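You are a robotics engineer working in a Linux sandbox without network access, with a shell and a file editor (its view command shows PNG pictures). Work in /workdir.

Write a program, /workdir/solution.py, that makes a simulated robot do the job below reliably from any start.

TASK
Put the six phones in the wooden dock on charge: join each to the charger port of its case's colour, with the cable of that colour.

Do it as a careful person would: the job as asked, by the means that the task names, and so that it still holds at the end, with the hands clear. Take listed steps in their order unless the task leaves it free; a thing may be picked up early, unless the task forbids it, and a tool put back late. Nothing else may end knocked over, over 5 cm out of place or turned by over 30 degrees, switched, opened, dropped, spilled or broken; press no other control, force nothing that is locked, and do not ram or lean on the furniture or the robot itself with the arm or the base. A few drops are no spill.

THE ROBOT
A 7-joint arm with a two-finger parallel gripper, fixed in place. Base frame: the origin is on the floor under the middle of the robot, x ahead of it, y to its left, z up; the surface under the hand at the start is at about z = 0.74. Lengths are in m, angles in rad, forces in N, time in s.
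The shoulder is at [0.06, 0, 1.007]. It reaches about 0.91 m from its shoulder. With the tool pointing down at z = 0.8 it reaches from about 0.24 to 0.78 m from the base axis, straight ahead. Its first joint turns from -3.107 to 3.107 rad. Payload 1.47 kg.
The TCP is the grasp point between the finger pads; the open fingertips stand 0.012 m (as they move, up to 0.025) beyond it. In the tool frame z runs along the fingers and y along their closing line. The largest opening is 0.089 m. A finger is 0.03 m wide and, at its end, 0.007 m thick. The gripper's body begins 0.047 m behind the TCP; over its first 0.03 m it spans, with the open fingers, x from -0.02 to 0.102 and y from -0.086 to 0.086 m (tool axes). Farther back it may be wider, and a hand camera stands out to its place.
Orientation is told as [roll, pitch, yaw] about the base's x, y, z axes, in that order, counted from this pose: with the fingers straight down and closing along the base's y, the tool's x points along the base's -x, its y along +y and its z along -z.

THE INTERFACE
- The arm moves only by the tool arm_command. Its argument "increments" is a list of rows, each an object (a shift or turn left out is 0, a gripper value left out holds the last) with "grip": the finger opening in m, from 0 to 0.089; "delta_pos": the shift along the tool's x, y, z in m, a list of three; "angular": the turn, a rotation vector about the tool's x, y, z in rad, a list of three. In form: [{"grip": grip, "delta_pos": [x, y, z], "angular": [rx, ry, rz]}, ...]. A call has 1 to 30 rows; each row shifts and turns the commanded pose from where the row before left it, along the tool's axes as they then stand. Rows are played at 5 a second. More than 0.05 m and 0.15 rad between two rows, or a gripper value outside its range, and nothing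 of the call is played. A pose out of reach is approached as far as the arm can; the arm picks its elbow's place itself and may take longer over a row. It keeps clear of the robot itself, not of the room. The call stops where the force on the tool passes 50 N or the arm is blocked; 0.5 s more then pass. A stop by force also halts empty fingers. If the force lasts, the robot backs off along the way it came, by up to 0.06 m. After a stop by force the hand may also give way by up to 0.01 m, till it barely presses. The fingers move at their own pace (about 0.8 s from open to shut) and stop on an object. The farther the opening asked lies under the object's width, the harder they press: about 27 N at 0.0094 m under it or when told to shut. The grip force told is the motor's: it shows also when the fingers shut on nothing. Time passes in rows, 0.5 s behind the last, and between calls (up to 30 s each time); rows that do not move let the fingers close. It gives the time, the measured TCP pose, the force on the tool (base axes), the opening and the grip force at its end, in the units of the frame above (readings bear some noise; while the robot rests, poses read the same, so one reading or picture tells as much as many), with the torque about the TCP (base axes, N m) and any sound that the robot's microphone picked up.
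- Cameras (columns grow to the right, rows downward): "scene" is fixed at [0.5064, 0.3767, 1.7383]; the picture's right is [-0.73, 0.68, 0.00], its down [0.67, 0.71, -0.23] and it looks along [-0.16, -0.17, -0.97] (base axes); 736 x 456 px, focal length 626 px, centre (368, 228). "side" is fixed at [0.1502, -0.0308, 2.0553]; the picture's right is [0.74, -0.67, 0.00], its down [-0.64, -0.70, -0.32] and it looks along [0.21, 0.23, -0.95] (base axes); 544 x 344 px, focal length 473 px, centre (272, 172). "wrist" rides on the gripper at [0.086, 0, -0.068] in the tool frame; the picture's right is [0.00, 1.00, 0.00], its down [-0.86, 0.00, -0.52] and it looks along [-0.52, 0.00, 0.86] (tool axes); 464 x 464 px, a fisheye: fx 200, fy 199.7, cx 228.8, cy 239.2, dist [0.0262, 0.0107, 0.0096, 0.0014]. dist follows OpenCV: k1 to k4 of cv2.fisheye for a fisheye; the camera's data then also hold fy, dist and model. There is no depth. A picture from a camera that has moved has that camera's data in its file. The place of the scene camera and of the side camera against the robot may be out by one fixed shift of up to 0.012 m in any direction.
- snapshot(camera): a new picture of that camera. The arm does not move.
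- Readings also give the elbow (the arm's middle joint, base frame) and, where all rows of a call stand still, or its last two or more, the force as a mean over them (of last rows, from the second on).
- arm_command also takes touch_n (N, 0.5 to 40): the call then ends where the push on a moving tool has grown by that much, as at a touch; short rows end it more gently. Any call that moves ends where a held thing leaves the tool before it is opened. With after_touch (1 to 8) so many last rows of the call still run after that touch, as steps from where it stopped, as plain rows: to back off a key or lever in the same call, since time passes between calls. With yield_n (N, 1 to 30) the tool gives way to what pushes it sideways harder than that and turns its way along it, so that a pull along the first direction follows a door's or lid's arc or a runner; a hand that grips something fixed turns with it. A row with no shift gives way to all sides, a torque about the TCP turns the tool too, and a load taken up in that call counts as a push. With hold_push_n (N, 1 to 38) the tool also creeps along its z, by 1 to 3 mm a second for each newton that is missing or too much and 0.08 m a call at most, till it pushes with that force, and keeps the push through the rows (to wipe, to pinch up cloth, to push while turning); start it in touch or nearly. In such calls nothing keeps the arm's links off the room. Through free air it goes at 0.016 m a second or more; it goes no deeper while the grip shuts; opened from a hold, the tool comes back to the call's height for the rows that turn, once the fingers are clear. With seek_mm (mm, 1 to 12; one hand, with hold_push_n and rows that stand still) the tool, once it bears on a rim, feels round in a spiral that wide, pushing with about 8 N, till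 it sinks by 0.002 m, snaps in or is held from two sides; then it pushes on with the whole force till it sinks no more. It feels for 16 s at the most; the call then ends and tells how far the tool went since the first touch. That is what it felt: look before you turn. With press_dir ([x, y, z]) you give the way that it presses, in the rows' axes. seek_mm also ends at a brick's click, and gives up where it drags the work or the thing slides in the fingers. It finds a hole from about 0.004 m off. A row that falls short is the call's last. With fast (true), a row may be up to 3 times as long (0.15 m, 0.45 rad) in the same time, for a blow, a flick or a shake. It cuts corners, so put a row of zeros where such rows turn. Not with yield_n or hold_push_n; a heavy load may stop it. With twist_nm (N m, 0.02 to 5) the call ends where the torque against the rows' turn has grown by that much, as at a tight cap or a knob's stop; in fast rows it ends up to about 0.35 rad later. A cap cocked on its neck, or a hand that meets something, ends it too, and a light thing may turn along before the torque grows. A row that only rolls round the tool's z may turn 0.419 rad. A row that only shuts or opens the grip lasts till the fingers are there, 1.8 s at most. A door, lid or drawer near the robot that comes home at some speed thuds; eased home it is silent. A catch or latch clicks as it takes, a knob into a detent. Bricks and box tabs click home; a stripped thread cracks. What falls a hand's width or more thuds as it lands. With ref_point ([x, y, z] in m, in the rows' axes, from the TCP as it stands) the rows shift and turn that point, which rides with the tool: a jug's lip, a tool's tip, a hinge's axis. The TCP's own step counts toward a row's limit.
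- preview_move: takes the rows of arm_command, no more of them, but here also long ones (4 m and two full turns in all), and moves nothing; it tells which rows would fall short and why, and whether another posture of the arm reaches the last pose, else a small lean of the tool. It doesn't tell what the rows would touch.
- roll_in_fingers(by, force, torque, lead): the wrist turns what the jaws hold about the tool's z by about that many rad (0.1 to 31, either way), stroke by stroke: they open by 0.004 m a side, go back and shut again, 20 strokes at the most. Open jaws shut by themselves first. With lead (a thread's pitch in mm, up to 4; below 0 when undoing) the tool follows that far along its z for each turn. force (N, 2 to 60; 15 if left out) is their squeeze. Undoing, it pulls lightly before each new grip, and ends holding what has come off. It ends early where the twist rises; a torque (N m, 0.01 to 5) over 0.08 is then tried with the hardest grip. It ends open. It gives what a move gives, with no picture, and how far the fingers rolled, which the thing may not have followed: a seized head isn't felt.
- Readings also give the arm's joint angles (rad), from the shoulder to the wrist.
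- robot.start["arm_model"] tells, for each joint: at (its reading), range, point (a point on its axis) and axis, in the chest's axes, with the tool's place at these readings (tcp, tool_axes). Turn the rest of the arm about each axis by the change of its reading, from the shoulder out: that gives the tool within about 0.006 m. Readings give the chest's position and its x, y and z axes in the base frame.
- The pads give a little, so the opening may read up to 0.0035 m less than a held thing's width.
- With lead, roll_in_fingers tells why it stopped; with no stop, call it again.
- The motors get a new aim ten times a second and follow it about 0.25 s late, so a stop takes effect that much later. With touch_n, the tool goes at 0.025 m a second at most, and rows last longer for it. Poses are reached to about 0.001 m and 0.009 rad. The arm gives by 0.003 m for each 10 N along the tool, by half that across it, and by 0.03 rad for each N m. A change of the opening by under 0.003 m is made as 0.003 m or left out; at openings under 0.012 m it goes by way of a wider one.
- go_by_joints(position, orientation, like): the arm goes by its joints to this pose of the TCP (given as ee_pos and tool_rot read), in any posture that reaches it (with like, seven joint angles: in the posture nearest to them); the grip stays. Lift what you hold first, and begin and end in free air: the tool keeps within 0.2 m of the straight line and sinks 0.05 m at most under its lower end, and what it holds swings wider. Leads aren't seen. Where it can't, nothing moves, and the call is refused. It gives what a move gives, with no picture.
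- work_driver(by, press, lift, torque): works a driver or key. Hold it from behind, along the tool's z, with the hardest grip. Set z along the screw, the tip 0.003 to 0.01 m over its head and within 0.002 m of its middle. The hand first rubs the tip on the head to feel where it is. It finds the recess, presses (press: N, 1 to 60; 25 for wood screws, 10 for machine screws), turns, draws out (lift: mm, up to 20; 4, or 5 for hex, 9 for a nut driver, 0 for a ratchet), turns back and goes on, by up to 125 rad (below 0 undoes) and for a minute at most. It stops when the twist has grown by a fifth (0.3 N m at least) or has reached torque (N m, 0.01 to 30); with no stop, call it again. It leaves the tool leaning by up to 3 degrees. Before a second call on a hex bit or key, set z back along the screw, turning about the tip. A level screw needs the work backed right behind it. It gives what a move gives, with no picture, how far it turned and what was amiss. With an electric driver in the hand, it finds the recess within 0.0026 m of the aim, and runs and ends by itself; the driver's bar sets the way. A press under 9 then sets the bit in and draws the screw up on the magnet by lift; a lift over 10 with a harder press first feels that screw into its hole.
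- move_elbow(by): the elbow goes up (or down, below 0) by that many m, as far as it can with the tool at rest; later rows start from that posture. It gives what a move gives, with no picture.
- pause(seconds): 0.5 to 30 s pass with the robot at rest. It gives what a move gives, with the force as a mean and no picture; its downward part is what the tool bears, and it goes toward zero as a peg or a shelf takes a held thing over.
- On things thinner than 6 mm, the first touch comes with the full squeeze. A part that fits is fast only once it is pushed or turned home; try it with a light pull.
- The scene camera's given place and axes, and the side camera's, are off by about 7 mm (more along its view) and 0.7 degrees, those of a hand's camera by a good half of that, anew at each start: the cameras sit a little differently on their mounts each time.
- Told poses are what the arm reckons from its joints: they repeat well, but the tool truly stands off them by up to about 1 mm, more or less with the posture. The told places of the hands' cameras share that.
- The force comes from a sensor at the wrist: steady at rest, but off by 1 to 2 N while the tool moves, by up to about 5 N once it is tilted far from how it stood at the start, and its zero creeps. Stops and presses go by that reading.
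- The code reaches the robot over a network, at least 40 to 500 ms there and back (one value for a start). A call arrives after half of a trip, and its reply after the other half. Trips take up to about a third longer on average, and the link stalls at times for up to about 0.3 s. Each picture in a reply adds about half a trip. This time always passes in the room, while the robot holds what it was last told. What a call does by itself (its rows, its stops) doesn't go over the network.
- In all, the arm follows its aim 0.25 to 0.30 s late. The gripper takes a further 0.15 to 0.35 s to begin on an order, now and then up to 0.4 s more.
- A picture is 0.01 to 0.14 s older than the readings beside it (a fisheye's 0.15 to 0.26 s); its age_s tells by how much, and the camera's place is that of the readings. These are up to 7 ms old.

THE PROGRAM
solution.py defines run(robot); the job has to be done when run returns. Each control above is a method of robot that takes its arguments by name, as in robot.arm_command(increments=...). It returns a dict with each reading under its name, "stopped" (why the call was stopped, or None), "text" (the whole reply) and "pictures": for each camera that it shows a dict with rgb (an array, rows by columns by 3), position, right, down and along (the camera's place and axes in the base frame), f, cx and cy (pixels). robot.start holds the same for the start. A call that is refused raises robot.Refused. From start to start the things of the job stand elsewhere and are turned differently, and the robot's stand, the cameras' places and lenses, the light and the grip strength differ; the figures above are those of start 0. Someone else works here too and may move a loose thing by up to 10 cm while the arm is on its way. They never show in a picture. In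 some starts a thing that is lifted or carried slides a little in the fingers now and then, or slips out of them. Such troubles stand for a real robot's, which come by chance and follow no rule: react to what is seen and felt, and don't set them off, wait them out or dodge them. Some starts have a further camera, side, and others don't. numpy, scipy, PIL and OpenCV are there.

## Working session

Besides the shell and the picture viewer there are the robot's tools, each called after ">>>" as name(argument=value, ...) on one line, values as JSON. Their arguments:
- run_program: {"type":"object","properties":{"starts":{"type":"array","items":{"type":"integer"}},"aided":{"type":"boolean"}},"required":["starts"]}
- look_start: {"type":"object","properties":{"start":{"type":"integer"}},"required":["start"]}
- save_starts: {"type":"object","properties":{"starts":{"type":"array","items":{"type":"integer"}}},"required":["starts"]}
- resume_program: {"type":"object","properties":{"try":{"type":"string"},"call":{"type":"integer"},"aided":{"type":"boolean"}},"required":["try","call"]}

Start 0 reads:
t: 0.0
ee_pos: [0.1082, 0.3768, 1.0551]
tool_rot: [0.0, 0.0, 0.0]
contact_force: [0.0, 0.0, 0.0]
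ft_torque: [0.0, 0.0, 0.0]
finger_gap: 0.0888
gripper_force: 0.1
joint angles: [1.436, -0.337, 0.005, 2.126, 0.002, 1.353, -1.7]
elbow: [0.0529, -0.0471, 1.3008]
chest position: [-0.0001, 0.0, 1.0069]
chest axes: [[1.0, 0.0, 0.0], [0.0, 1.0, 0.0], [0.0, 0.0, 1.0]]
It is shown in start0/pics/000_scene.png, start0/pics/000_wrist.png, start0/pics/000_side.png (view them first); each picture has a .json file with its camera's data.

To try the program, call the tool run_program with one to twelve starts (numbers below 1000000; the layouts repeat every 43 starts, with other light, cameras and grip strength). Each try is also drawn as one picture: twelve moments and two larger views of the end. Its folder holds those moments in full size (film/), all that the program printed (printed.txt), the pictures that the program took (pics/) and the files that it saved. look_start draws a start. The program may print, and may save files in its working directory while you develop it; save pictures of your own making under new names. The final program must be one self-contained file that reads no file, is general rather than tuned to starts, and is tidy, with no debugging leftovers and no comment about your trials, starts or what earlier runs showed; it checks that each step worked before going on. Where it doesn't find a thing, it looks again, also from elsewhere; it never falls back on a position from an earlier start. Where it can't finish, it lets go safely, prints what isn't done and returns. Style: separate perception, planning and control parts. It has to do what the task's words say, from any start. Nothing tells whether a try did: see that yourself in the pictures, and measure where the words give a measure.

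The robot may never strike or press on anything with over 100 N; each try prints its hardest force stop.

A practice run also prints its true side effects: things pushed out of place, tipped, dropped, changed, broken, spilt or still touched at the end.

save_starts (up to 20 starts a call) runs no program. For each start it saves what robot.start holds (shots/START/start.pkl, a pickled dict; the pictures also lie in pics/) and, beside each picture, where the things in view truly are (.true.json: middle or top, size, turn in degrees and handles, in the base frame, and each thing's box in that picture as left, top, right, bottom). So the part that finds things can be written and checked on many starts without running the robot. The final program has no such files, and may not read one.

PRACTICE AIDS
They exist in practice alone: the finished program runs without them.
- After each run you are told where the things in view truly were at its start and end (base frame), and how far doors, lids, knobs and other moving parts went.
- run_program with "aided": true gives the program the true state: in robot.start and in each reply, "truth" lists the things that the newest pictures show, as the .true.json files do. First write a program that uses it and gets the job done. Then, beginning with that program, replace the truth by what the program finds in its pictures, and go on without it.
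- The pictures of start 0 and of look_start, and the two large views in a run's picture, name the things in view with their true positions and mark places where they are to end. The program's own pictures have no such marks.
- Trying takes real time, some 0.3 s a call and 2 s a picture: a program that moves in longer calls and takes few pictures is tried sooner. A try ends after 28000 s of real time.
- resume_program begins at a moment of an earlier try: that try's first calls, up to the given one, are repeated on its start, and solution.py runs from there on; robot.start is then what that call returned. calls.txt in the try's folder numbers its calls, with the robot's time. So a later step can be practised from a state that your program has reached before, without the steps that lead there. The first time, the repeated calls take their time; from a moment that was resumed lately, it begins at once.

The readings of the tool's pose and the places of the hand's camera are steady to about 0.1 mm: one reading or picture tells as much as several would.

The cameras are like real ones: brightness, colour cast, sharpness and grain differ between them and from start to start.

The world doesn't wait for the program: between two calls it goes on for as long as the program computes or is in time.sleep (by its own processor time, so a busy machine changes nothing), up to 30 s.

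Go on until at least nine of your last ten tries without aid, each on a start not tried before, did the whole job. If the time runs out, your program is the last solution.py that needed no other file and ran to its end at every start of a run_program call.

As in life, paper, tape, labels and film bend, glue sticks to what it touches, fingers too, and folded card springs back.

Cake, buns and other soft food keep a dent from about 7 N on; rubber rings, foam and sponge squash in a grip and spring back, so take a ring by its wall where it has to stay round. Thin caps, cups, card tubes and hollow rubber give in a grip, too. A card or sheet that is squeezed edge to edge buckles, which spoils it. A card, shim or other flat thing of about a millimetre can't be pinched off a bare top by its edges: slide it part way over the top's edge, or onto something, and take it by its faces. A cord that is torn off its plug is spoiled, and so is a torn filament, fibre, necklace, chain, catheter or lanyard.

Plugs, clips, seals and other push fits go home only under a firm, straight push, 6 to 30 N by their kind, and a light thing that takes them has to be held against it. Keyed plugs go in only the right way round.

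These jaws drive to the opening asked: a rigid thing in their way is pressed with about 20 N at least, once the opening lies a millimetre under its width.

```bash
cd /workdir; ls -laR . | head -50; cat start0/pics/*.json; nproc; free -g; python3 -V; pip list 2>/dev/null
```

```text
.:
total 16
drwxr-xr-x  4 agent agent 4096 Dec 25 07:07 .
drwxr-xr-x 22 root  root  4096 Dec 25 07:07 ..
drwxr-xr-x  2 agent agent 4096 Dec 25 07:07 pics
drwxr-xr-x  3 agent agent 4096 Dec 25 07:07 start0

./pics:
total 8
drwxr-xr-x 2 agent agent 4096 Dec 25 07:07 .
drwxr-xr-x 4 agent agent 4096 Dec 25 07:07 ..

./start0:
total 12
drwxr-xr-x 3 agent agent 4096 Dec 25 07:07 .
drwxr-xr-x 4 agent agent 4096 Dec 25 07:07 ..
drwxr-xr-x 2 agent agent 4096 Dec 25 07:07 pics

./start0/pics:
total 1148
drwxr-xr-x 2 agent agent   4096 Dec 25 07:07 .
drwxr-xr-x 3 agent agent   4096 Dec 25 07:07 ..
-rw-r--r-- 1 agent agent    197 Jan  1  1970 000_scene.json
-rw-r--r-- 1 agent agent 526665 Jan  1  1970 000_scene.png
-rw-r--r-- 1 agent agent    199 Jan  1  1970 000_side.json
-rw-r--r-- 1 agent agent 322678 Jan  1  1970 000_side.png
-rw-r--r-- 1 agent agent    269 Jan  1  1970 000_wrist.json
-rw-r--r-- 1 agent agent 301146 Jan  1  1970 000_wrist.png
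{"position": [0.5064, 0.3767, 1.7383], "right": [-0.729, 0.6845, 0.0], "down": [0.6659, 0.7092, -0.2316], "along": [-0.1585, -0.1688, -0.9728], "f": 626.4, "cx": 368.0, "cy": 228.0, "age_s": 0.088}{"position": [0.1502, -0.0308, 2.0553], "right": [0.7391, -0.6736, 0.0], "down": [-0.6386, -0.7008, -0.3178], "along": [0.2141, 0.2349, -0.9482], "f": 472.6, "cx": 272.0, "cy": 172.0, "age_s": 0.118}{"position": [0.0221, 0.3759, 1.1226], "right": [0.0004, 1.0, -0.0007], "down": [0.8565, -0.0, 0.5161], "along": [0.5161, -0.0008, -0.8565], "f": 200.0, "cx": 228.8, "cy": 239.2, "fy": 199.7, "dist": [0.0262, 0.0107, 0.0096, 0.0014], "model": "fisheye", "age_s": 0.246}2
               total        used        free      shared  buff/cache   available
Mem:               3           0           3           0           0           3
Swap:              0           0           0
Python 3.13.15
```

View /workdir/start0/pics/000_scene.png

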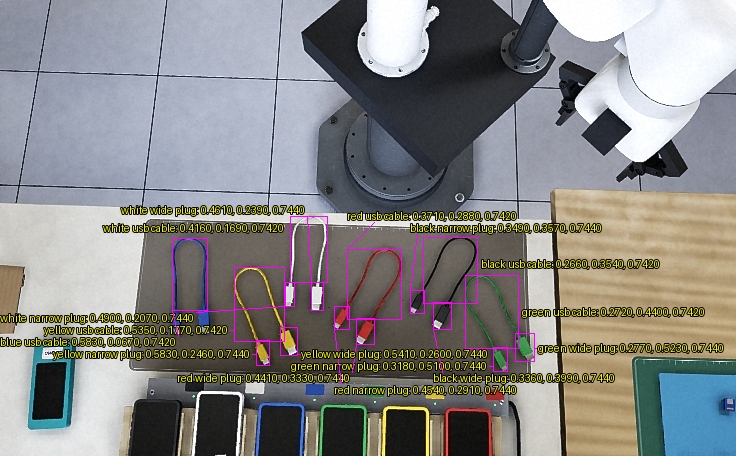

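View /workdir/start0/pics/000_wrist.png

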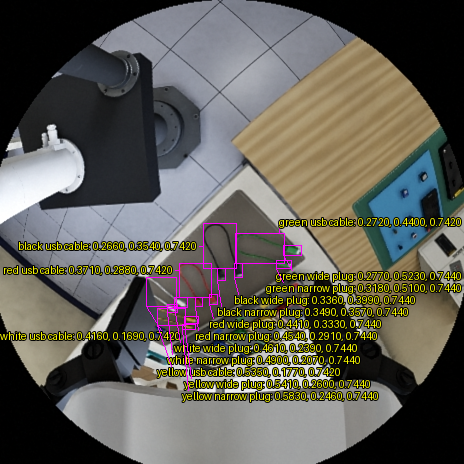

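View /workdir/start0/pics/000_side.png

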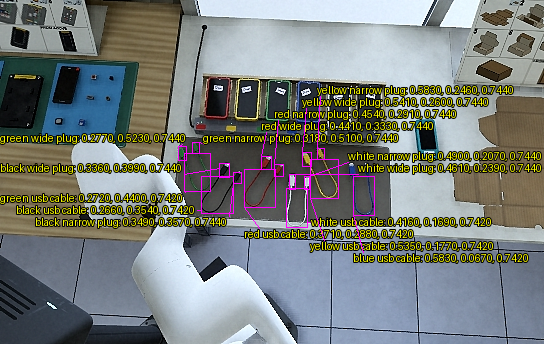

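>>> save_starts(starts=[0,1,2,3,4,5,6,7,8,9,10,11,12,13,14,15,16,17,18,19])

```text
shots/0: start.pkl, pics/000_scene.true.json, pics/000_wrist.true.json, pics/000_side.true.json
shots/1: start.pkl, pics/000_scene.true.json, pics/000_wrist.true.json, pics/000_side.true.json
shots/2: start.pkl, pics/000_scene.true.json, pics/000_wrist.true.json, pics/000_side.true.json
shots/3: start.pkl, pics/000_scene.true.json, pics/000_wrist.true.json, pics/000_side.true.json
shots/4: start.pkl, pics/000_scene.true.json, pics/000_wrist.true.json, pics/000_side.true.json
shots/5: start.pkl, pics/000_scene.true.json, pics/000_wrist.true.json, pics/000_side.true.json
shots/6: start.pkl, pics/000_scene.true.json, pics/000_wrist.true.json, pics/000_side.true.json
shots/7: start.pkl, pics/000_scene.true.json, pics/000_wrist.true.json, pics/000_side.true.json
shots/8: start.pkl, pics/000_scene.true.json, pics/000_wrist.true.json, pics/000_side.true.json
shots/9: start.pkl, pics/000_scene.true.json, pics/000_wrist.true.json, pics/000_side.true.json
shots/10: start.pkl, pics/000_scene.true.json, pics/000_wrist.true.json, pics/000_side.true.json
shots/11: start.pkl, pics/000_scene.true.json, pics/000_wrist.true.json, pics/000_side.true.json
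shots/12: start.pkl, pics/000_scene.true.json, pics/000_wrist.true.json, pics/000_side.true.json
shots/13: start.pkl, pics/000_scene.true.json, pics/000_wrist.true.json, pics/000_side.true.json
shots/14: start.pkl, pics/000_scene.true.json, pics/000_wrist.true.json, pics/000_side.true.json
shots/15: start.pkl, pics/000_scene.true.json, pics/000_wrist.true.json, pics/000_side.true.json
shots/16: start.pkl, pics/000_scene.true.json, pics/000_wrist.true.json, pics/000_side.true.json
shots/17: start.pkl, pics/000_scene.true.json, pics/000_wrist.true.json, pics/000_side.true.json
shots/18: start.pkl, pics/000_scene.true.json, pics/000_wrist.true.json, pics/000_side.true.json
shots/19: start.pkl, pics/000_scene.true.json, pics/000_wrist.true.json, pics/000_side.true.json
```

>>> look_start(start=1)

```text
t: 0.0
ee_pos: [0.4017, 0.2298, 1.0696]
tool_rot: [0.0, 0.0, 0.0]
contact_force: [0.0, 0.0, 0.0]
ft_torque: [0.0, 0.0, 0.0]
finger_gap: 0.0888
gripper_force: 0.0
joint angles: [0.857, -0.236, -0.232, 1.986, -0.054, 1.384, -2.501]
elbow: [0.0571, -0.022, 1.304]
chest position: [0.0001, 0.0, 1.0071]
chest axes: [[1.0, 0.0, 0.0], [0.0, 1.0, 0.0], [0.0, 0.0, 1.0]]
pictures: runs/002_start1/pics/000_scene.png, runs/002_start1/pics/000_wrist.png, runs/002_start1/pics/000_side.png
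```

```bash
cd /workdir; ls -R shots/0 runs; python3 -c "
import json,pickle
for c in ['scene','side','wrist']:
    d=json.load(open(f'shots/0/pics/000_{c}.true.json'))
    print(c,type(d))
    for x in (d if isinstance(d,list) else d.items()): print(x)
s=pickle.load(open('shots/0/start.pkl','rb'))
for k,v in s.items():
    if k!='pictures': print(k,v)
print({k:list(v.keys()) for k,v in s['pictures'].items()})
"; python3 -c "import cv2,numpy,scipy;print(cv2.__version__,numpy.__version__,scipy.__version__)"; python3 -c "import matplotlib"; python3 -c "import sklearn"; python3 -c "import torch"; which gcc g++
```

```text
runs:
002_start1

runs/002_start1:
pics

runs/002_start1/pics:
000_scene.json
000_scene.png
000_side.json
000_side.png
000_wrist.json
000_wrist.png

shots/0:
pics
start.pkl

shots/0/pics:
000_scene.json
000_scene.png
000_scene.true.json
000_side.json
000_side.png
000_side.true.json
000_wrist.json
000_wrist.png
000_wrist.true.json
scene <class 'dict'>
('time_s', 0.0)
('things', [{'name': 'green usb cable', 'centre': [0.272, 0.44, 0.742], 'corners': [[0.242, 0.401, 0.742], [0.276, 0.395, 0.742], [0.313, 0.492, 0.744], [0.27, 0.503, 0.744]], 'top_z': 0.744, 'box': [465, 275, 518, 348]}, {'name': 'green wide plug', 'centre': [0.277, 0.523, 0.744], 'size': [0.016, 0.009, 0.044], 'yaw': -18.0, 'tilt': 90, 'foot_top_z': [0.74, 0.749], 'box': [515, 333, 534, 361]}, {'name': 'green narrow plug', 'centre': [0.318, 0.51, 0.744], 'size': [0.012, 0.008, 0.038], 'yaw': -18.0, 'tilt': 90, 'foot_top_z': [0.74, 0.748], 'box': [493, 347, 507, 371]}, {'name': 'black usb cable', 'centre': [0.266, 0.354, 0.742], 'corners': [[0.231, 0.325, 0.742], [0.332, 0.351, 0.744], [0.316, 0.392, 0.744], [0.216, 0.356, 0.742]], 'top_z': 0.744, 'box': [423, 237, 477, 303]}, {'name': 'black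 wide plug', 'centre': [0.336, 0.399, 0.744], 'size': [0.016, 0.009, 0.044], 'yaw': -72.0, 'tilt': 90, 'foot_top_z': [0.74, 0.749], 'box': [433, 302, 451, 329]}, {'name': 'black narrow plug', 'centre': [0.349, 0.357, 0.744], 'size': [0.012, 0.008, 0.038], 'yaw': -72.0, 'tilt': 90, 'foot_top_z': [0.74, 0.748], 'box': [410, 290, 424, 313]}, {'name': 'red usb cable', 'centre': [0.371, 0.288, 0.742], 'corners': [[0.334, 0.256, 0.742], [0.437, 0.286, 0.744], [0.421, 0.327, 0.744], [0.323, 0.287, 0.742]], 'top_z': 0.744, 'box': [347, 249, 401, 319]}, {'name': 'red wide plug', 'centre': [0.441, 0.333, 0.744], 'size': [0.016, 0.009, 0.044], 'yaw': -73.0, 'tilt': 90, 'foot_top_z': [0.74, 0.749], 'box': [356, 318, 374, 344]}, {'name': 'red narrow plug', 'centre': [0.454, 0.291, 0.744], 'size': [0.012, 0.008, 0.038], 'yaw': -73.0, 'tilt': 90, 'foot_top_z': [0.74, 0.748], 'box': [334, 306, 349, 329]}, {'name': 'white usb cable', 'centre': [0.416, 0.169, 0.742], 'corners': [[0.37, 0.151, 0.742], [0.396, 0.129, 0.742], [0.477, 0.195, 0.744], [0.445, 0.225, 0.744]], 'top_z': 0.744, 'box': [290, 216, 327, 282]}, {'name': 'white wide plug', 'centre': [0.461, 0.239, 0.744], 'size': [0.016, 0.009, 0.044], 'yaw': -48.0, 'tilt': 90, 'foot_top_z': [0.74, 0.749], 'box': [311, 282, 323, 310]}, {'name': 'white narrow plug', 'centre': [0.49, 0.207, 0.744], 'size': [0.012, 0.008, 0.038], 'yaw': -48.0, 'tilt': 90, 'foot_top_z': [0.74, 0.748], 'box': [285, 282, 294, 306]}, {'name': 'yellow usb cable', 'centre': [0.535, 0.177, 0.742], 'corners': [[0.503, 0.139, 0.742], [0.534, 0.128, 0.742], [0.577, 0.229, 0.744], [0.534, 0.241, 0.744]], 'top_z': 0.744, 'box': [234, 267, 284, 341]}, {'name': 'yellow wide plug', 'centre': [0.541, 0.26, 0.744], 'size': [0.016, 0.009, 0.044], 'yaw': -19.0, 'tilt': 90, 'foot_top_z':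 [0.74, 0.749], 'box': [280, 327, 297, 355]}, {'name': 'yellow narrow plug', 'centre': [0.583, 0.246, 0.744], 'size': [0.012, 0.008, 0.038], 'yaw': -19.0, 'tilt': 90, 'foot_top_z': [0.74, 0.748], 'box': [256, 340, 269, 365]}, {'name': 'blue usb cable', 'centre': [0.583, 0.067, 0.742], 'corners': [[0.542, 0.041, 0.742], [0.567, 0.02, 0.742], [0.639, 0.103, 0.744], [0.602, 0.128, 0.744]], 'top_z': 0.744, 'box': [172, 238, 207, 310]}])
side <class 'dict'>
('time_s', 0.0)
('things', [{'name': 'green usb cable', 'centre': [0.272, 0.44, 0.742], 'corners': [[0.242, 0.401, 0.742], [0.276, 0.395, 0.742], [0.313, 0.492, 0.744], [0.27, 0.503, 0.744]], 'top_z': 0.744, 'box': [184, 153, 210, 191]}, {'name': 'green wide plug', 'centre': [0.277, 0.523, 0.744], 'size': [0.016, 0.009, 0.044], 'yaw': -18.0, 'tilt': 90, 'foot_top_z': [0.74, 0.749], 'box': [178, 146, 186, 160]}, {'name': 'green narrow plug', 'centre': [0.318, 0.51, 0.744], 'size': [0.012, 0.008, 0.038], 'yaw': -18.0, 'tilt': 90, 'foot_top_z': [0.74, 0.748], 'box': [192, 142, 199, 153]}, {'name': 'black usb cable', 'centre': [0.266, 0.354, 0.742], 'corners': [[0.231, 0.325, 0.742], [0.332, 0.351, 0.744], [0.316, 0.392, 0.744], [0.216, 0.356, 0.742]], 'top_z': 0.744, 'box': [201, 176, 233, 213]}, {'name': 'black wide plug', 'centre': [0.336, 0.399, 0.744], 'size': [0.016, 0.009, 0.044], 'yaw': -72.0, 'tilt': 90, 'foot_top_z': [0.74, 0.749], 'box': [219, 163, 229, 177]}, {'name': 'black narrow plug', 'centre': [0.349, 0.357, 0.744], 'size': [0.012, 0.008, 0.038], 'yaw': -72.0, 'tilt': 90, 'foot_top_z': [0.74, 0.748], 'box': [233, 172, 241, 183]}, {'name': 'red usb cable', 'centre': [0.371, 0.288, 0.742], 'corners': [[0.334, 0.256, 0.742], [0.437, 0.286, 0.744], [0.421, 0.327, 0.744], [0.323, 0.287, 0.742]], 'top_z': 0.744, 'box':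 [244, 169, 275, 207]}, {'name': 'red wide plug', 'centre': [0.441, 0.333, 0.744], 'size': [0.016, 0.009, 0.044], 'yaw': -73.0, 'tilt': 90, 'foot_top_z': [0.74, 0.749], 'box': [261, 156, 271, 169]}, {'name': 'red narrow plug', 'centre': [0.454, 0.291, 0.744], 'size': [0.012, 0.008, 0.038], 'yaw': -73.0, 'tilt': 90, 'foot_top_z': [0.74, 0.748], 'box': [274, 164, 283, 176]}, {'name': 'white usb cable', 'centre': [0.416, 0.169, 0.742], 'corners': [[0.37, 0.151, 0.742], [0.396, 0.129, 0.742], [0.477, 0.195, 0.744], [0.445, 0.225, 0.744]], 'top_z': 0.744, 'box': [286, 188, 307, 227]}, {'name': 'white wide plug', 'centre': [0.461, 0.239, 0.744], 'size': [0.016, 0.009, 0.044], 'yaw': -48.0, 'tilt': 90, 'foot_top_z': [0.74, 0.749], 'box': [289, 174, 295, 189]}, {'name': 'white narrow plug', 'centre': [0.49, 0.207, 0.744], 'size': [0.012, 0.008, 0.038], 'yaw': -48.0, 'tilt': 90, 'foot_top_z': [0.74, 0.748], 'box': [304, 176, 309, 189]}, {'name': 'yellow usb cable', 'centre': [0.535, 0.177, 0.742], 'corners': [[0.503, 0.139, 0.742], [0.534, 0.128, 0.742], [0.577, 0.229, 0.744], [0.534, 0.241, 0.744]], 'top_z': 0.744, 'box': [310, 159, 338, 198]}, {'name': 'yellow wide plug', 'centre': [0.541, 0.26, 0.744], 'size': [0.016, 0.009, 0.044], 'yaw': -19.0, 'tilt': 90, 'foot_top_z': [0.74, 0.749], 'box': [302, 152, 311, 166]}, {'name': 'yellow narrow plug', 'centre': [0.583, 0.246, 0.744], 'size': [0.012, 0.008, 0.038], 'yaw': -19.0, 'tilt': 90, 'foot_top_z': [0.74, 0.748], 'box': [317, 148, 324, 159]}, {'name': 'blue usb cable', 'centre': [0.583, 0.067, 0.742], 'corners': [[0.542, 0.041, 0.742], [0.567, 0.02, 0.742], [0.639, 0.103, 0.744], [0.602, 0.128, 0.744]], 'top_z': 0.744, 'box': [353, 176, 374, 215]}])
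wrist <class 'dict'>
('time_s', 0.0)
('things', [{'name': 'green usb cable', 'centre': [0.272, 0.44, 0.742], 'corners': [[0.242, 0.401, 0.742], [0.276, 0.395, 0.742], [0.313, 0.492, 0.744], [0.27, 0.503, 0.744]], 'top_z': 0.744, 'box': [235, 233, 284, 263]}, {'name': 'green wide plug', 'centre': [0.277, 0.523, 0.744], 'size': [0.016, 0.009, 0.044], 'yaw': -18.0, 'tilt': 90, 'foot_top_z': [0.74, 0.749], 'box': [283, 245, 301, 255]}, {'name': 'green narrow plug', 'centre': [0.318, 0.51, 0.744], 'size': [0.012, 0.008, 0.038], 'yaw': -18.0, 'tilt': 90, 'foot_top_z': [0.74, 0.748], 'box': [276, 260, 291, 268]}, {'name': 'black usb cable', 'centre': [0.266, 0.354, 0.742], 'corners': [[0.231, 0.325, 0.742], [0.332, 0.351, 0.744], [0.316, 0.392, 0.744], [0.216, 0.356, 0.742]], 'top_z': 0.744, 'box': [203, 223, 236, 268]}, {'name': 'black wide plug', 'centre': [0.336, 0.399, 0.744], 'size': [0.016, 0.009, 0.044], 'yaw': -72.0, 'tilt': 90, 'foot_top_z': [0.74, 0.749], 'box': [234, 263, 242, 277]}, {'name': 'black narrow plug', 'centre': [0.349, 0.357, 0.744], 'size': [0.012, 0.008, 0.038], 'yaw': -72.0, 'tilt': 90, 'foot_top_z': [0.74, 0.748], 'box': [217, 268, 225, 280]}, {'name': 'red usb cable', 'centre': [0.371, 0.288, 0.742], 'corners': [[0.334, 0.256, 0.742], [0.437, 0.286, 0.744], [0.421, 0.327, 0.744], [0.323, 0.287, 0.742]], 'top_z': 0.744, 'box': [179, 263, 211, 297]}, {'name': 'red wide plug', 'centre': [0.441, 0.333, 0.744], 'size': [0.016, 0.009, 0.044], 'yaw': -73.0, 'tilt': 90, 'foot_top_z': [0.74, 0.749], 'box': [209, 294, 217, 304]}, {'name': 'red narrow plug', 'centre': [0.454, 0.291, 0.744], 'size': [0.012, 0.008, 0.038], 'yaw': -73.0, 'tilt': 90, 'foot_top_z': [0.74, 0.748], 'box': [195, 297, 202, 306]}, {'name': 'white usb cable', 'centre': [0.416, 0.169, 0.742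], 'corners': [[0.37, 0.151, 0.742], [0.396, 0.129, 0.742], [0.477, 0.195, 0.744], [0.445, 0.225, 0.744]], 'top_z': 0.744, 'box': [146, 277, 176, 306]}, {'name': 'white wide plug', 'centre': [0.461, 0.239, 0.744], 'size': [0.016, 0.009, 0.044], 'yaw': -48.0, 'tilt': 90, 'foot_top_z': [0.74, 0.749], 'box': [174, 297, 187, 307]}, {'name': 'white narrow plug', 'centre': [0.49, 0.207, 0.744], 'size': [0.012, 0.008, 0.038], 'yaw': -48.0, 'tilt': 90, 'foot_top_z': [0.74, 0.748], 'box': [167, 304, 177, 312]}, {'name': 'yellow usb cable', 'centre': [0.535, 0.177, 0.742], 'corners': [[0.503, 0.139, 0.742], [0.534, 0.128, 0.742], [0.577, 0.229, 0.744], [0.534, 0.241, 0.744]], 'top_z': 0.744, 'box': [157, 308, 185, 325]}, {'name': 'yellow wide plug', 'centre': [0.541, 0.26, 0.744], 'size': [0.016, 0.009, 0.044], 'yaw': -19.0, 'tilt': 90, 'foot_top_z': [0.74, 0.749], 'box': [184, 316, 198, 323]}, {'name': 'yellow narrow plug', 'centre': [0.583, 0.246, 0.744], 'size': [0.012, 0.008, 0.038], 'yaw': -19.0, 'tilt': 90, 'foot_top_z': [0.74, 0.748], 'box': [182, 324, 195, 329]}, {'name': 'blue usb cable', 'centre': [0.583, 0.067, 0.742], 'corners': [[0.542, 0.041, 0.742], [0.567, 0.02, 0.742], [0.639, 0.103, 0.744], [0.602, 0.128, 0.744]], 'top_z': 0.744}])
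stopped None
text t: 0.0
ee_pos: [0.1082, 0.3768, 1.0551]
tool_rot: [0.0, 0.0, 0.0]
contact_force: [0.0, 0.0, 0.0]
ft_torque: [0.0, 0.0, 0.0]
finger_gap: 0.0888
gripper_force: 0.1
joint angles: [1.436, -0.337, 0.005, 2.126, 0.002, 1.353, -1.7]
elbow: [0.0529, -0.0471, 1.3008]
chest position: [-0.0001, 0.0, 1.0069]
chest axes: [[1.0, 0.0, 0.0], [0.0, 1.0, 0.0], [0.0, 0.0, 1.0]]
t 0.0
ee_pos [0.1082, 0.3768, 1.0551]
tool_rot [0.0, 0.0, 0.0]
contact_force [0.0, 0.0, 0.0]
ft_torque [0.0, 0.0, 0.0]
finger_gap 0.0888
gripper_force 0.1
joint angles [1.436, -0.337, 0.005, 2.126, 0.002, 1.353, -1.7]
elbow [0.0529, -0.0471, 1.3008]
chest position [-0.0001, 0.0, 1.0069]
chest axes [[1.0, 0.0, 0.0], [0.0, 1.0, 0.0], [0.0, 0.0, 1.0]]
arm_model {'at': [1.43588, -0.33615, 0.00593, 2.12651, 0.00192, 1.35176, -1.69995], 'range': [[-3.05433, 3.05433], [-2.02458, 2.05949], [-3.05433, 3.05433], [-0.05236, 3.15905], [-3.05433, 3.05433], [-1.65806, 3.10669], [-3.05433, 3.05433]], 'point': [[0.06, 0.0, 0.0], [0.06, 0.0, 0.0], [0.047, -0.0958, 0.2766], [0.0534, -0.0466, 0.2939], [0.0987, 0.3016, 0.295], [0.0987, 0.3016, 0.295], [0.1085, 0.3769, 0.1979]], 'axis': [[0.0, 0.0, 1.0], [-0.9909, 0.1346, 0.0], [-0.0444, -0.3269, 0.944], [-0.9916, 0.1291, -0.0019], [0.1264, 0.9678, -0.2177], [-0.9916, 0.1295, -0.0001], [0.0, -0.0005, -1.0]], 'slides': [False, False, False, False, False, False, False], 'tcp': [0.1085, 0.3768, 0.0482], 'tool_axes': [[-1.0, 0.0007, 0.0], [0.0007, 1.0, -0.0005], [0.0, -0.0005, -1.0]]}
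{'scene': ['position', 'right', 'down', 'along', 'f', 'cx', 'cy', 'age_s', 'rgb'], 'wrist': ['position', 'right', 'down', 'along', 'f', 'cx', 'cy', 'fy', 'dist', 'model', 'age_s', 'rgb'], 'side': ['position', 'right', 'down', 'along', 'f', 'cx', 'cy', 'age_s', 'rgb']}
4.12.0 2.3.5 1.16.1Traceback (most recent call last):
  File "<string>", line 1, in <module>
    import matplotlib
ModuleNotFoundError: No module named 'matplotlib'
Traceback (most recent call last):
  File "<string>", line 1, in <module>
    import sklearn
ModuleNotFoundError: No module named 'sklearn'
Traceback (most recent call last):
  File "<string>", line 1, in <module>
    import torch
ModuleNotFoundError: No module named 'torch'
which: no gcc in (/usr/local/sbin:/usr/local/bin:/usr/sbin:/usr/bin:/sbin:/bin)
which: no g++ in (/usr/local/sbin:/usr/local/bin:/usr/sbin:/usr/bin:/sbin:/bin)
```

View /workdir/runs/002_start1/pics/000_scene.png

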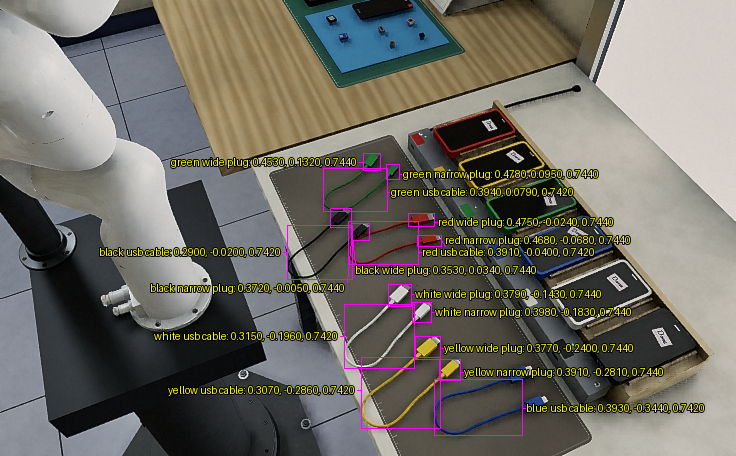

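```bash
cd /workdir; mkdir -p tmp; python3 -c "
import pickle,cv2,numpy as np
ims=[]
for i in range(20):
    s=pickle.load(open(f'shots/{i}/start.pkl','rb'))
    print(i,s['ee_pos'],{k:(v['rgb'].shape,np.round(v['position'],2).tolist(),v['f']) for k,v in s['pictures'].items()}, s['pictures']['wrist']['dist'])
    ims.append(cv2.resize(s['pictures']['scene']['rgb'][:,:,::-1],(736,456)))
for k in range(3):
    a=ims[k*6:k*6+6]
    cv2.imwrite(f'tmp/m{k}.png',np.vstack([np.hstack(a[j*2:j*2+2]) for j in range(3)]))
"
```

```text
0 [0.1082, 0.3768, 1.0551] {'scene': ((456, 736, 3), [0.51, 0.38, 1.74], 626.4), 'wrist': ((464, 464, 3), [0.02, 0.38, 1.12], 200.0), 'side': ((344, 544, 3), [0.15, -0.03, 2.06], 472.6)} [0.0262 0.0107 0.0096 0.0014]
1 [0.4017, 0.2298, 1.0696] {'scene': ((456, 736, 3), [0.13, -0.59, 1.57], 626.4), 'wrist': ((464, 464, 3), [0.31, 0.23, 1.14], 200.0), 'side': ((344, 544, 3), [0.53, -0.06, 1.75], 455.9)} [0.0262 0.0107 0.0096 0.0014]
2 [0.2373, 0.4011, 1.0458] {'scene': ((456, 736, 3), [-0.3, 0.41, 1.37], 626.4), 'wrist': ((464, 464, 3), [0.15, 0.4, 1.11], 200.0), 'side': ((344, 544, 3), [0.31, -0.04, 1.69], 419.9)} [0.0262 0.0107 0.0096 0.0014]
3 [0.2558, 0.3664, 1.0176] {'scene': ((456, 736, 3), [0.72, -0.48, 1.37], 624.2), 'wrist': ((464, 464, 3), [0.17, 0.37, 1.08], 200.0), 'side': ((344, 544, 3), [0.67, 0.39, 1.71], 472.6)} [0.0262 0.0107 0.0096 0.0014]
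4 [0.3113, 0.367, 0.9999] {'scene': ((456, 736, 3), [0.35, 0.87, 1.45], 572.6), 'wrist': ((464, 464, 3), [0.22, 0.37, 1.07], 200.0), 'side': ((344, 544, 3), [0.58, 0.18, 1.74], 325.0)} [0.0262 0.0107 0.0096 0.0014]
5 [0.1049, 0.3582, 1.0898] {'scene': ((456, 736, 3), [0.48, 0.81, 1.55], 572.2), 'wrist': ((464, 464, 3), [0.02, 0.36, 1.16], 200.0), 'side': ((344, 544, 3), [0.32, 0.06, 1.74], 445.4)} [0.0262 0.0107 0.0096 0.0014]
6 [0.3892, 0.3416, 1.0142] {'scene': ((456, 736, 3), [0.48, -0.26, 1.53], 626.4), 'wrist': ((464, 464, 3), [0.3, 0.34, 1.08], 200.0), 'side': ((344, 544, 3), [0.53, 0.42, 1.73], 410.6)} [0.0262 0.0107 0.0096 0.0014]
7 [0.3717, 0.1359, 1.0979] {'scene': ((456, 736, 3), [0.31, 0.63, 1.32], 574.9), 'wrist': ((464, 464, 3), [0.28, 0.14, 1.17], 200.0), 'side': ((344, 544, 3), [0.37, -0.28, 1.71], 414.0)} [0.0262 0.0107 0.0096 0.0014]
8 [0.4057, 0.0263, 1.0948] {'scene': ((456, 736, 3), [0.39, 0.74, 1.58], 566.4), 'wrist': ((464, 464, 3), [0.32, 0.03, 1.16], 200.0), 'side': ((344, 544, 3), [0.75, 0.18, 2.1], 422.4)} [0.0262 0.0107 0.0096 0.0014]
9 [0.3625, 0.2154, 1.0887] {'scene': ((456, 736, 3), [0.0, 0.65, 1.1], 626.4), 'wrist': ((464, 464, 3), [0.28, 0.22, 1.16], 200.0), 'side': ((344, 544, 3), [0.56, -0.11, 1.76], 472.3)} [0.0262 0.0107 0.0096 0.0014]
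10 [0.5067, -0.0134, 1.0334] {'scene': ((456, 736, 3), [0.44, 0.7, 1.6], 535.4), 'wrist': ((464, 464, 3), [0.42, -0.01, 1.1], 200.0), 'side': ((344, 544, 3), [0.56, 0.08, 1.75], 381.6)} [0.0262 0.0107 0.0096 0.0014]
11 [0.1372, 0.4759, 1.0465] {'scene': ((456, 736, 3), [0.92, -0.37, 1.11], 604.3), 'wrist': ((464, 464, 3), [0.05, 0.48, 1.11], 200.0), 'side': ((344, 544, 3), [0.32, 0.38, 1.76], 472.6)} [0.0262 0.0107 0.0096 0.0014]
12 [0.25, 0.2834, 1.0308] {'scene': ((456, 736, 3), [0.48, 0.22, 1.76], 626.4), 'wrist': ((464, 464, 3), [0.16, 0.28, 1.1], 200.0), 'side': ((344, 544, 3), [1.01, -0.38, 1.79], 472.6)} [0.0262 0.0107 0.0096 0.0014]
13 [0.4602, -0.0502, 1.0851] {'scene': ((456, 736, 3), [0.24, -0.93, 1.09], 576.2), 'wrist': ((464, 464, 3), [0.37, -0.05, 1.15], 200.0), 'side': ((344, 544, 3), [0.24, -0.31, 1.72], 472.6)} [0.0262 0.0107 0.0096 0.0014]
14 [0.4498, -0.2877, 1.0157] {'scene': ((456, 736, 3), [0.07, 0.43, 1.49], 594.2), 'wrist': ((464, 464, 3), [0.36, -0.29, 1.08], 200.0), 'side': ((344, 544, 3), [0.39, 0.02, 1.75], 411.7)} [0.0262 0.0107 0.0096 0.0014]
15 [0.458, -0.0701, 1.0744] {'scene': ((456, 736, 3), [0.48, 0.38, 1.73], 615.8), 'wrist': ((464, 464, 3), [0.37, -0.07, 1.14], 200.0), 'side': ((344, 544, 3), [0.55, -0.15, 2.06], 472.6)} [0.0262 0.0107 0.0096 0.0014]
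16 [0.4745, 0.2451, 1.0867] {'scene': ((456, 736, 3), [0.1, 0.9, 1.43], 569.9), 'wrist': ((464, 464, 3), [0.39, 0.25, 1.15], 200.0), 'side': ((344, 544, 3), [0.62, 0.38, 2.08], 469.5)} [0.0262 0.0107 0.0096 0.0014]
17 [0.3081, 0.3259, 1.004] {'scene': ((456, 736, 3), [0.45, 0.95, 1.44], 597.2), 'wrist': ((464, 464, 3), [0.22, 0.33, 1.07], 200.0), 'side': ((344, 544, 3), [0.58, 0.73, 2.0], 472.6)} [0.0262 0.0107 0.0096 0.0014]
18 [0.4518, 0.2845, 1.0225] {'scene': ((456, 736, 3), [0.2, -0.85, 1.16], 575.8), 'wrist': ((464, 464, 3), [0.36, 0.28, 1.09], 200.0), 'side': ((344, 544, 3), [0.62, -0.01, 1.72], 445.6)} [0.0262 0.0107 0.0096 0.0014]
19 [0.3814, 0.0513, 1.0924] {'scene': ((456, 736, 3), [0.94, -0.18, 1.39], 538.1), 'wrist': ((464, 464, 3), [0.29, 0.05, 1.16], 200.0), 'side': ((344, 544, 3), [0.38, 0.14, 1.75], 472.6)} [0.0262 0.0107 0.0096 0.0014]
```

View /workdir/tmp/m0.png

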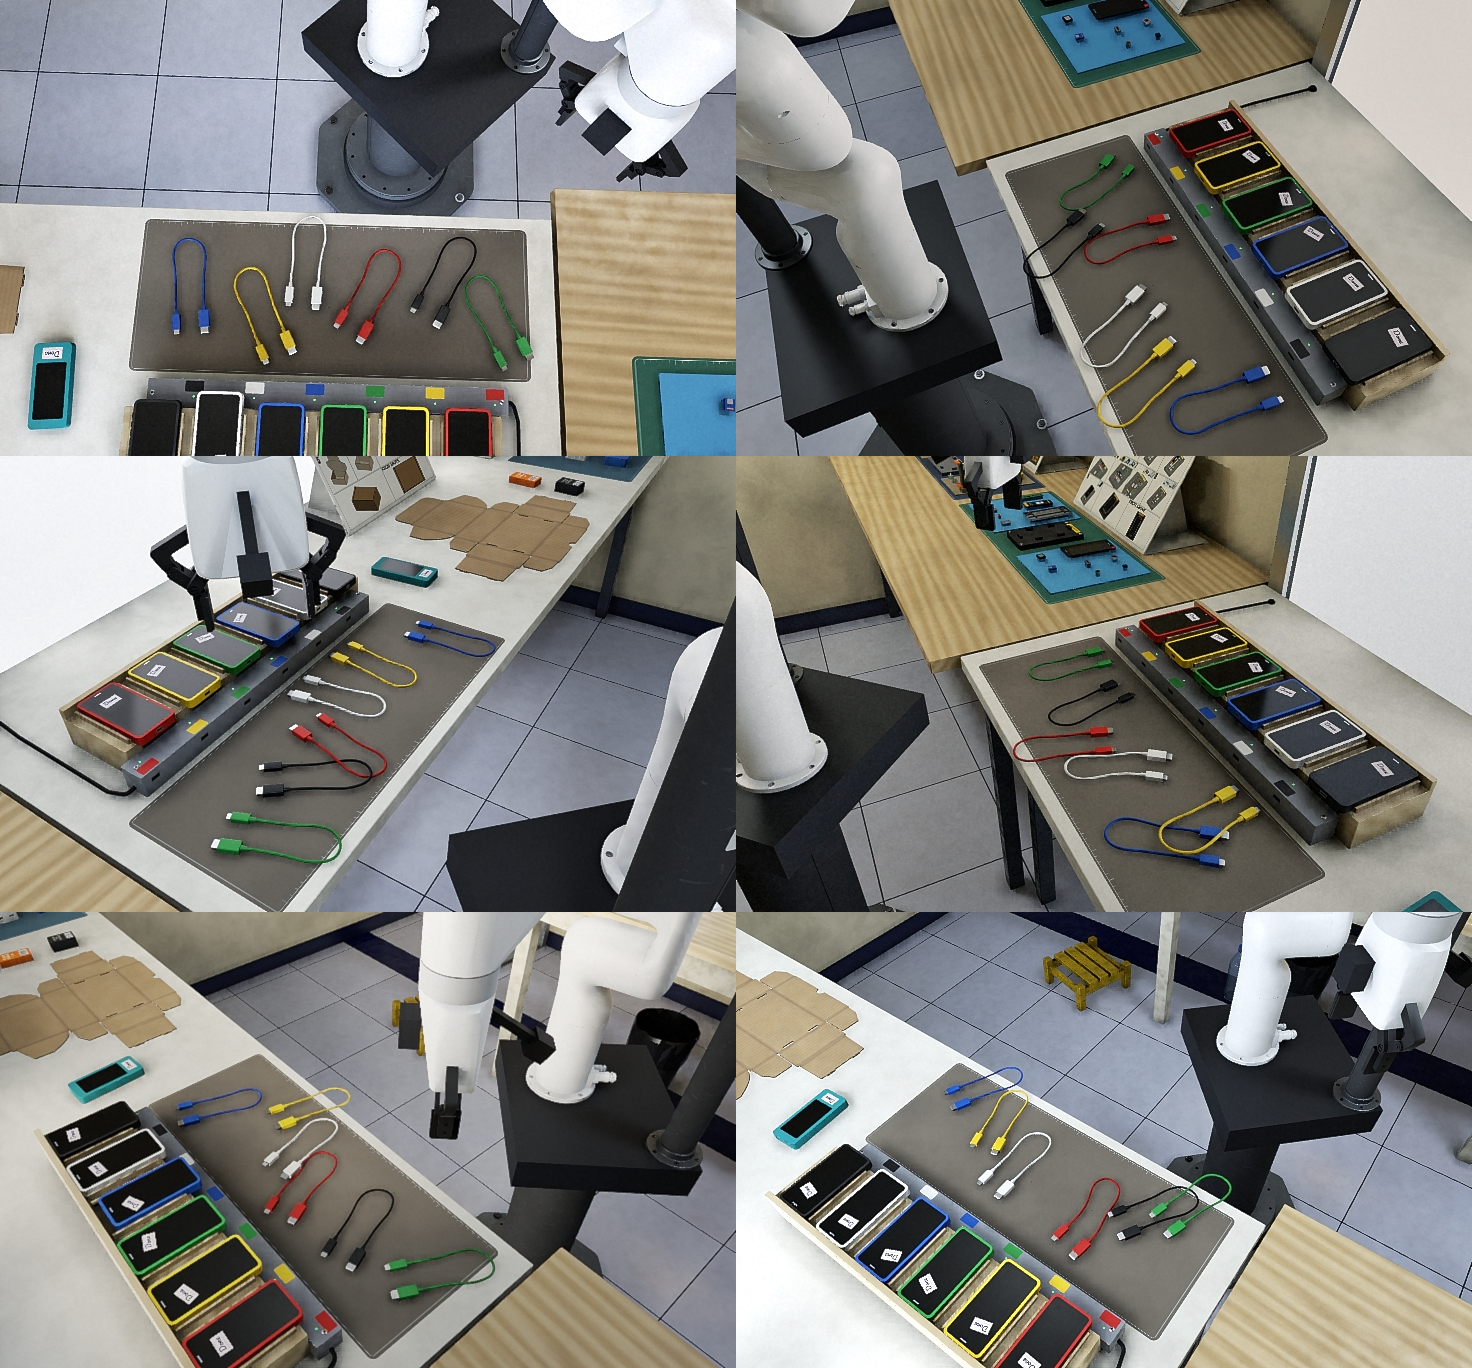

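View /workdir/tmp/m1.png

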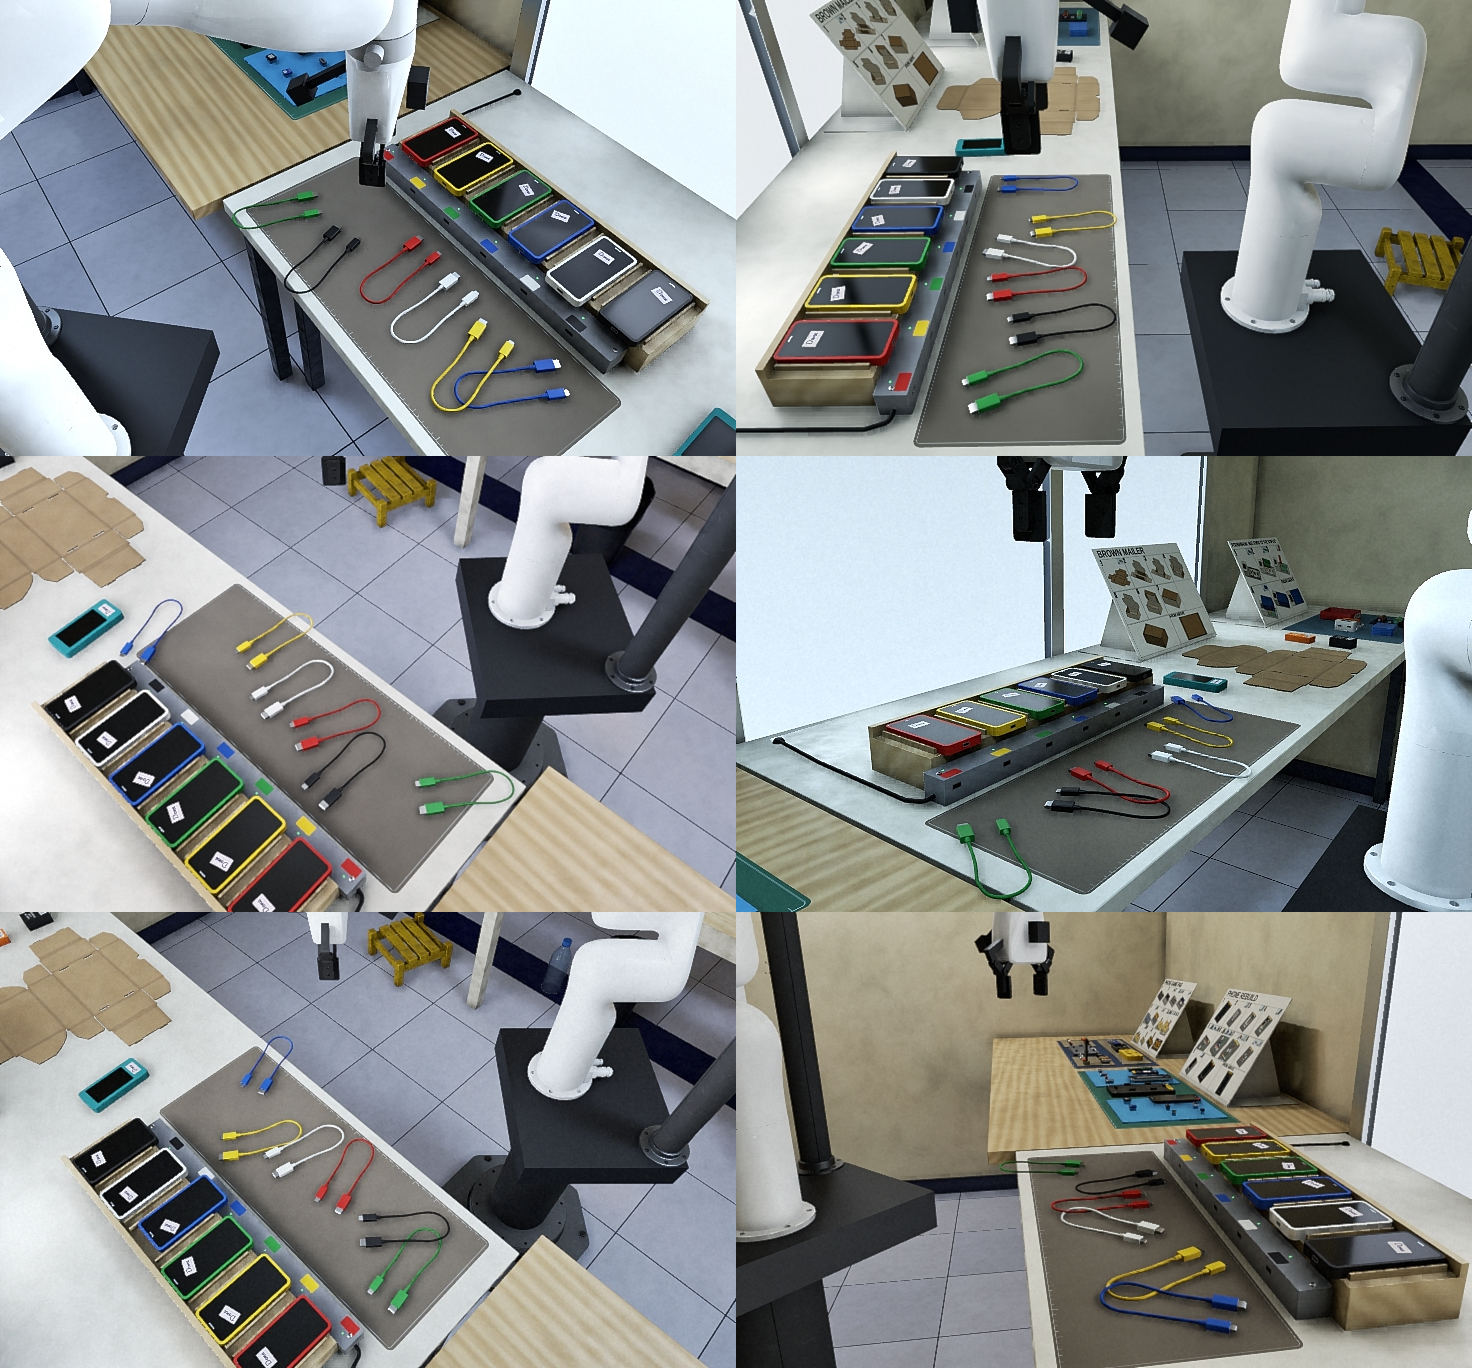

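>>> save_starts(starts=[20,21,22,23,24,25,26,27,28,29,30,31,32,33,34,35,36,37,38,39])

```text
shots/20: start.pkl, pics/000_scene.true.json, pics/000_wrist.true.json, pics/000_side.true.json
shots/21: start.pkl, pics/000_scene.true.json, pics/000_wrist.true.json, pics/000_side.true.json
shots/22: start.pkl, pics/000_scene.true.json, pics/000_wrist.true.json, pics/000_side.true.json
shots/23: start.pkl, pics/000_scene.true.json, pics/000_wrist.true.json, pics/000_side.true.json
shots/24: start.pkl, pics/000_scene.true.json, pics/000_wrist.true.json, pics/000_side.true.json
shots/25: start.pkl, pics/000_scene.true.json, pics/000_wrist.true.json, pics/000_side.true.json
shots/26: start.pkl, pics/000_scene.true.json, pics/000_wrist.true.json, pics/000_side.true.json
shots/27: start.pkl, pics/000_scene.true.json, pics/000_wrist.true.json, pics/000_side.true.json
shots/28: start.pkl, pics/000_scene.true.json, pics/000_wrist.true.json, pics/000_side.true.json
shots/29: start.pkl, pics/000_scene.true.json, pics/000_wrist.true.json, pics/000_side.true.json
shots/30: start.pkl, pics/000_scene.true.json, pics/000_wrist.true.json, pics/000_side.true.json
shots/31: start.pkl, pics/000_scene.true.json, pics/000_wrist.true.json, pics/000_side.true.json
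shots/32: start.pkl, pics/000_scene.true.json, pics/000_wrist.true.json, pics/000_side.true.json
shots/33: start.pkl, pics/000_scene.true.json, pics/000_wrist.true.json, pics/000_side.true.json
shots/34: start.pkl, pics/000_scene.true.json, pics/000_wrist.true.json, pics/000_side.true.json
shots/35: start.pkl, pics/000_scene.true.json, pics/000_wrist.true.json, pics/000_side.true.json
shots/36: start.pkl, pics/000_scene.true.json, pics/000_wrist.true.json, pics/000_side.true.json
shots/37: start.pkl, pics/000_scene.true.json, pics/000_wrist.true.json, pics/000_side.true.json
shots/38: start.pkl, pics/000_scene.true.json, pics/000_wrist.true.json, pics/000_side.true.json
shots/39: start.pkl, pics/000_scene.true.json, pics/000_wrist.true.json, pics/000_side.true.json
```

>>> save_starts(starts=[40,41,42,43,44,45])

```text
shots/40: start.pkl, pics/000_scene.true.json, pics/000_wrist.true.json, pics/000_side.true.json
shots/41: start.pkl, pics/000_scene.true.json, pics/000_wrist.true.json, pics/000_side.true.json
shots/42: start.pkl, pics/000_scene.true.json, pics/000_wrist.true.json, pics/000_side.true.json
shots/43: start.pkl, pics/000_scene.true.json, pics/000_wrist.true.json, pics/000_side.true.json
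shots/44: start.pkl, pics/000_scene.true.json, pics/000_wrist.true.json, pics/000_side.true.json
shots/45: start.pkl, pics/000_scene.true.json, pics/000_wrist.true.json, pics/000_side.true.json
```

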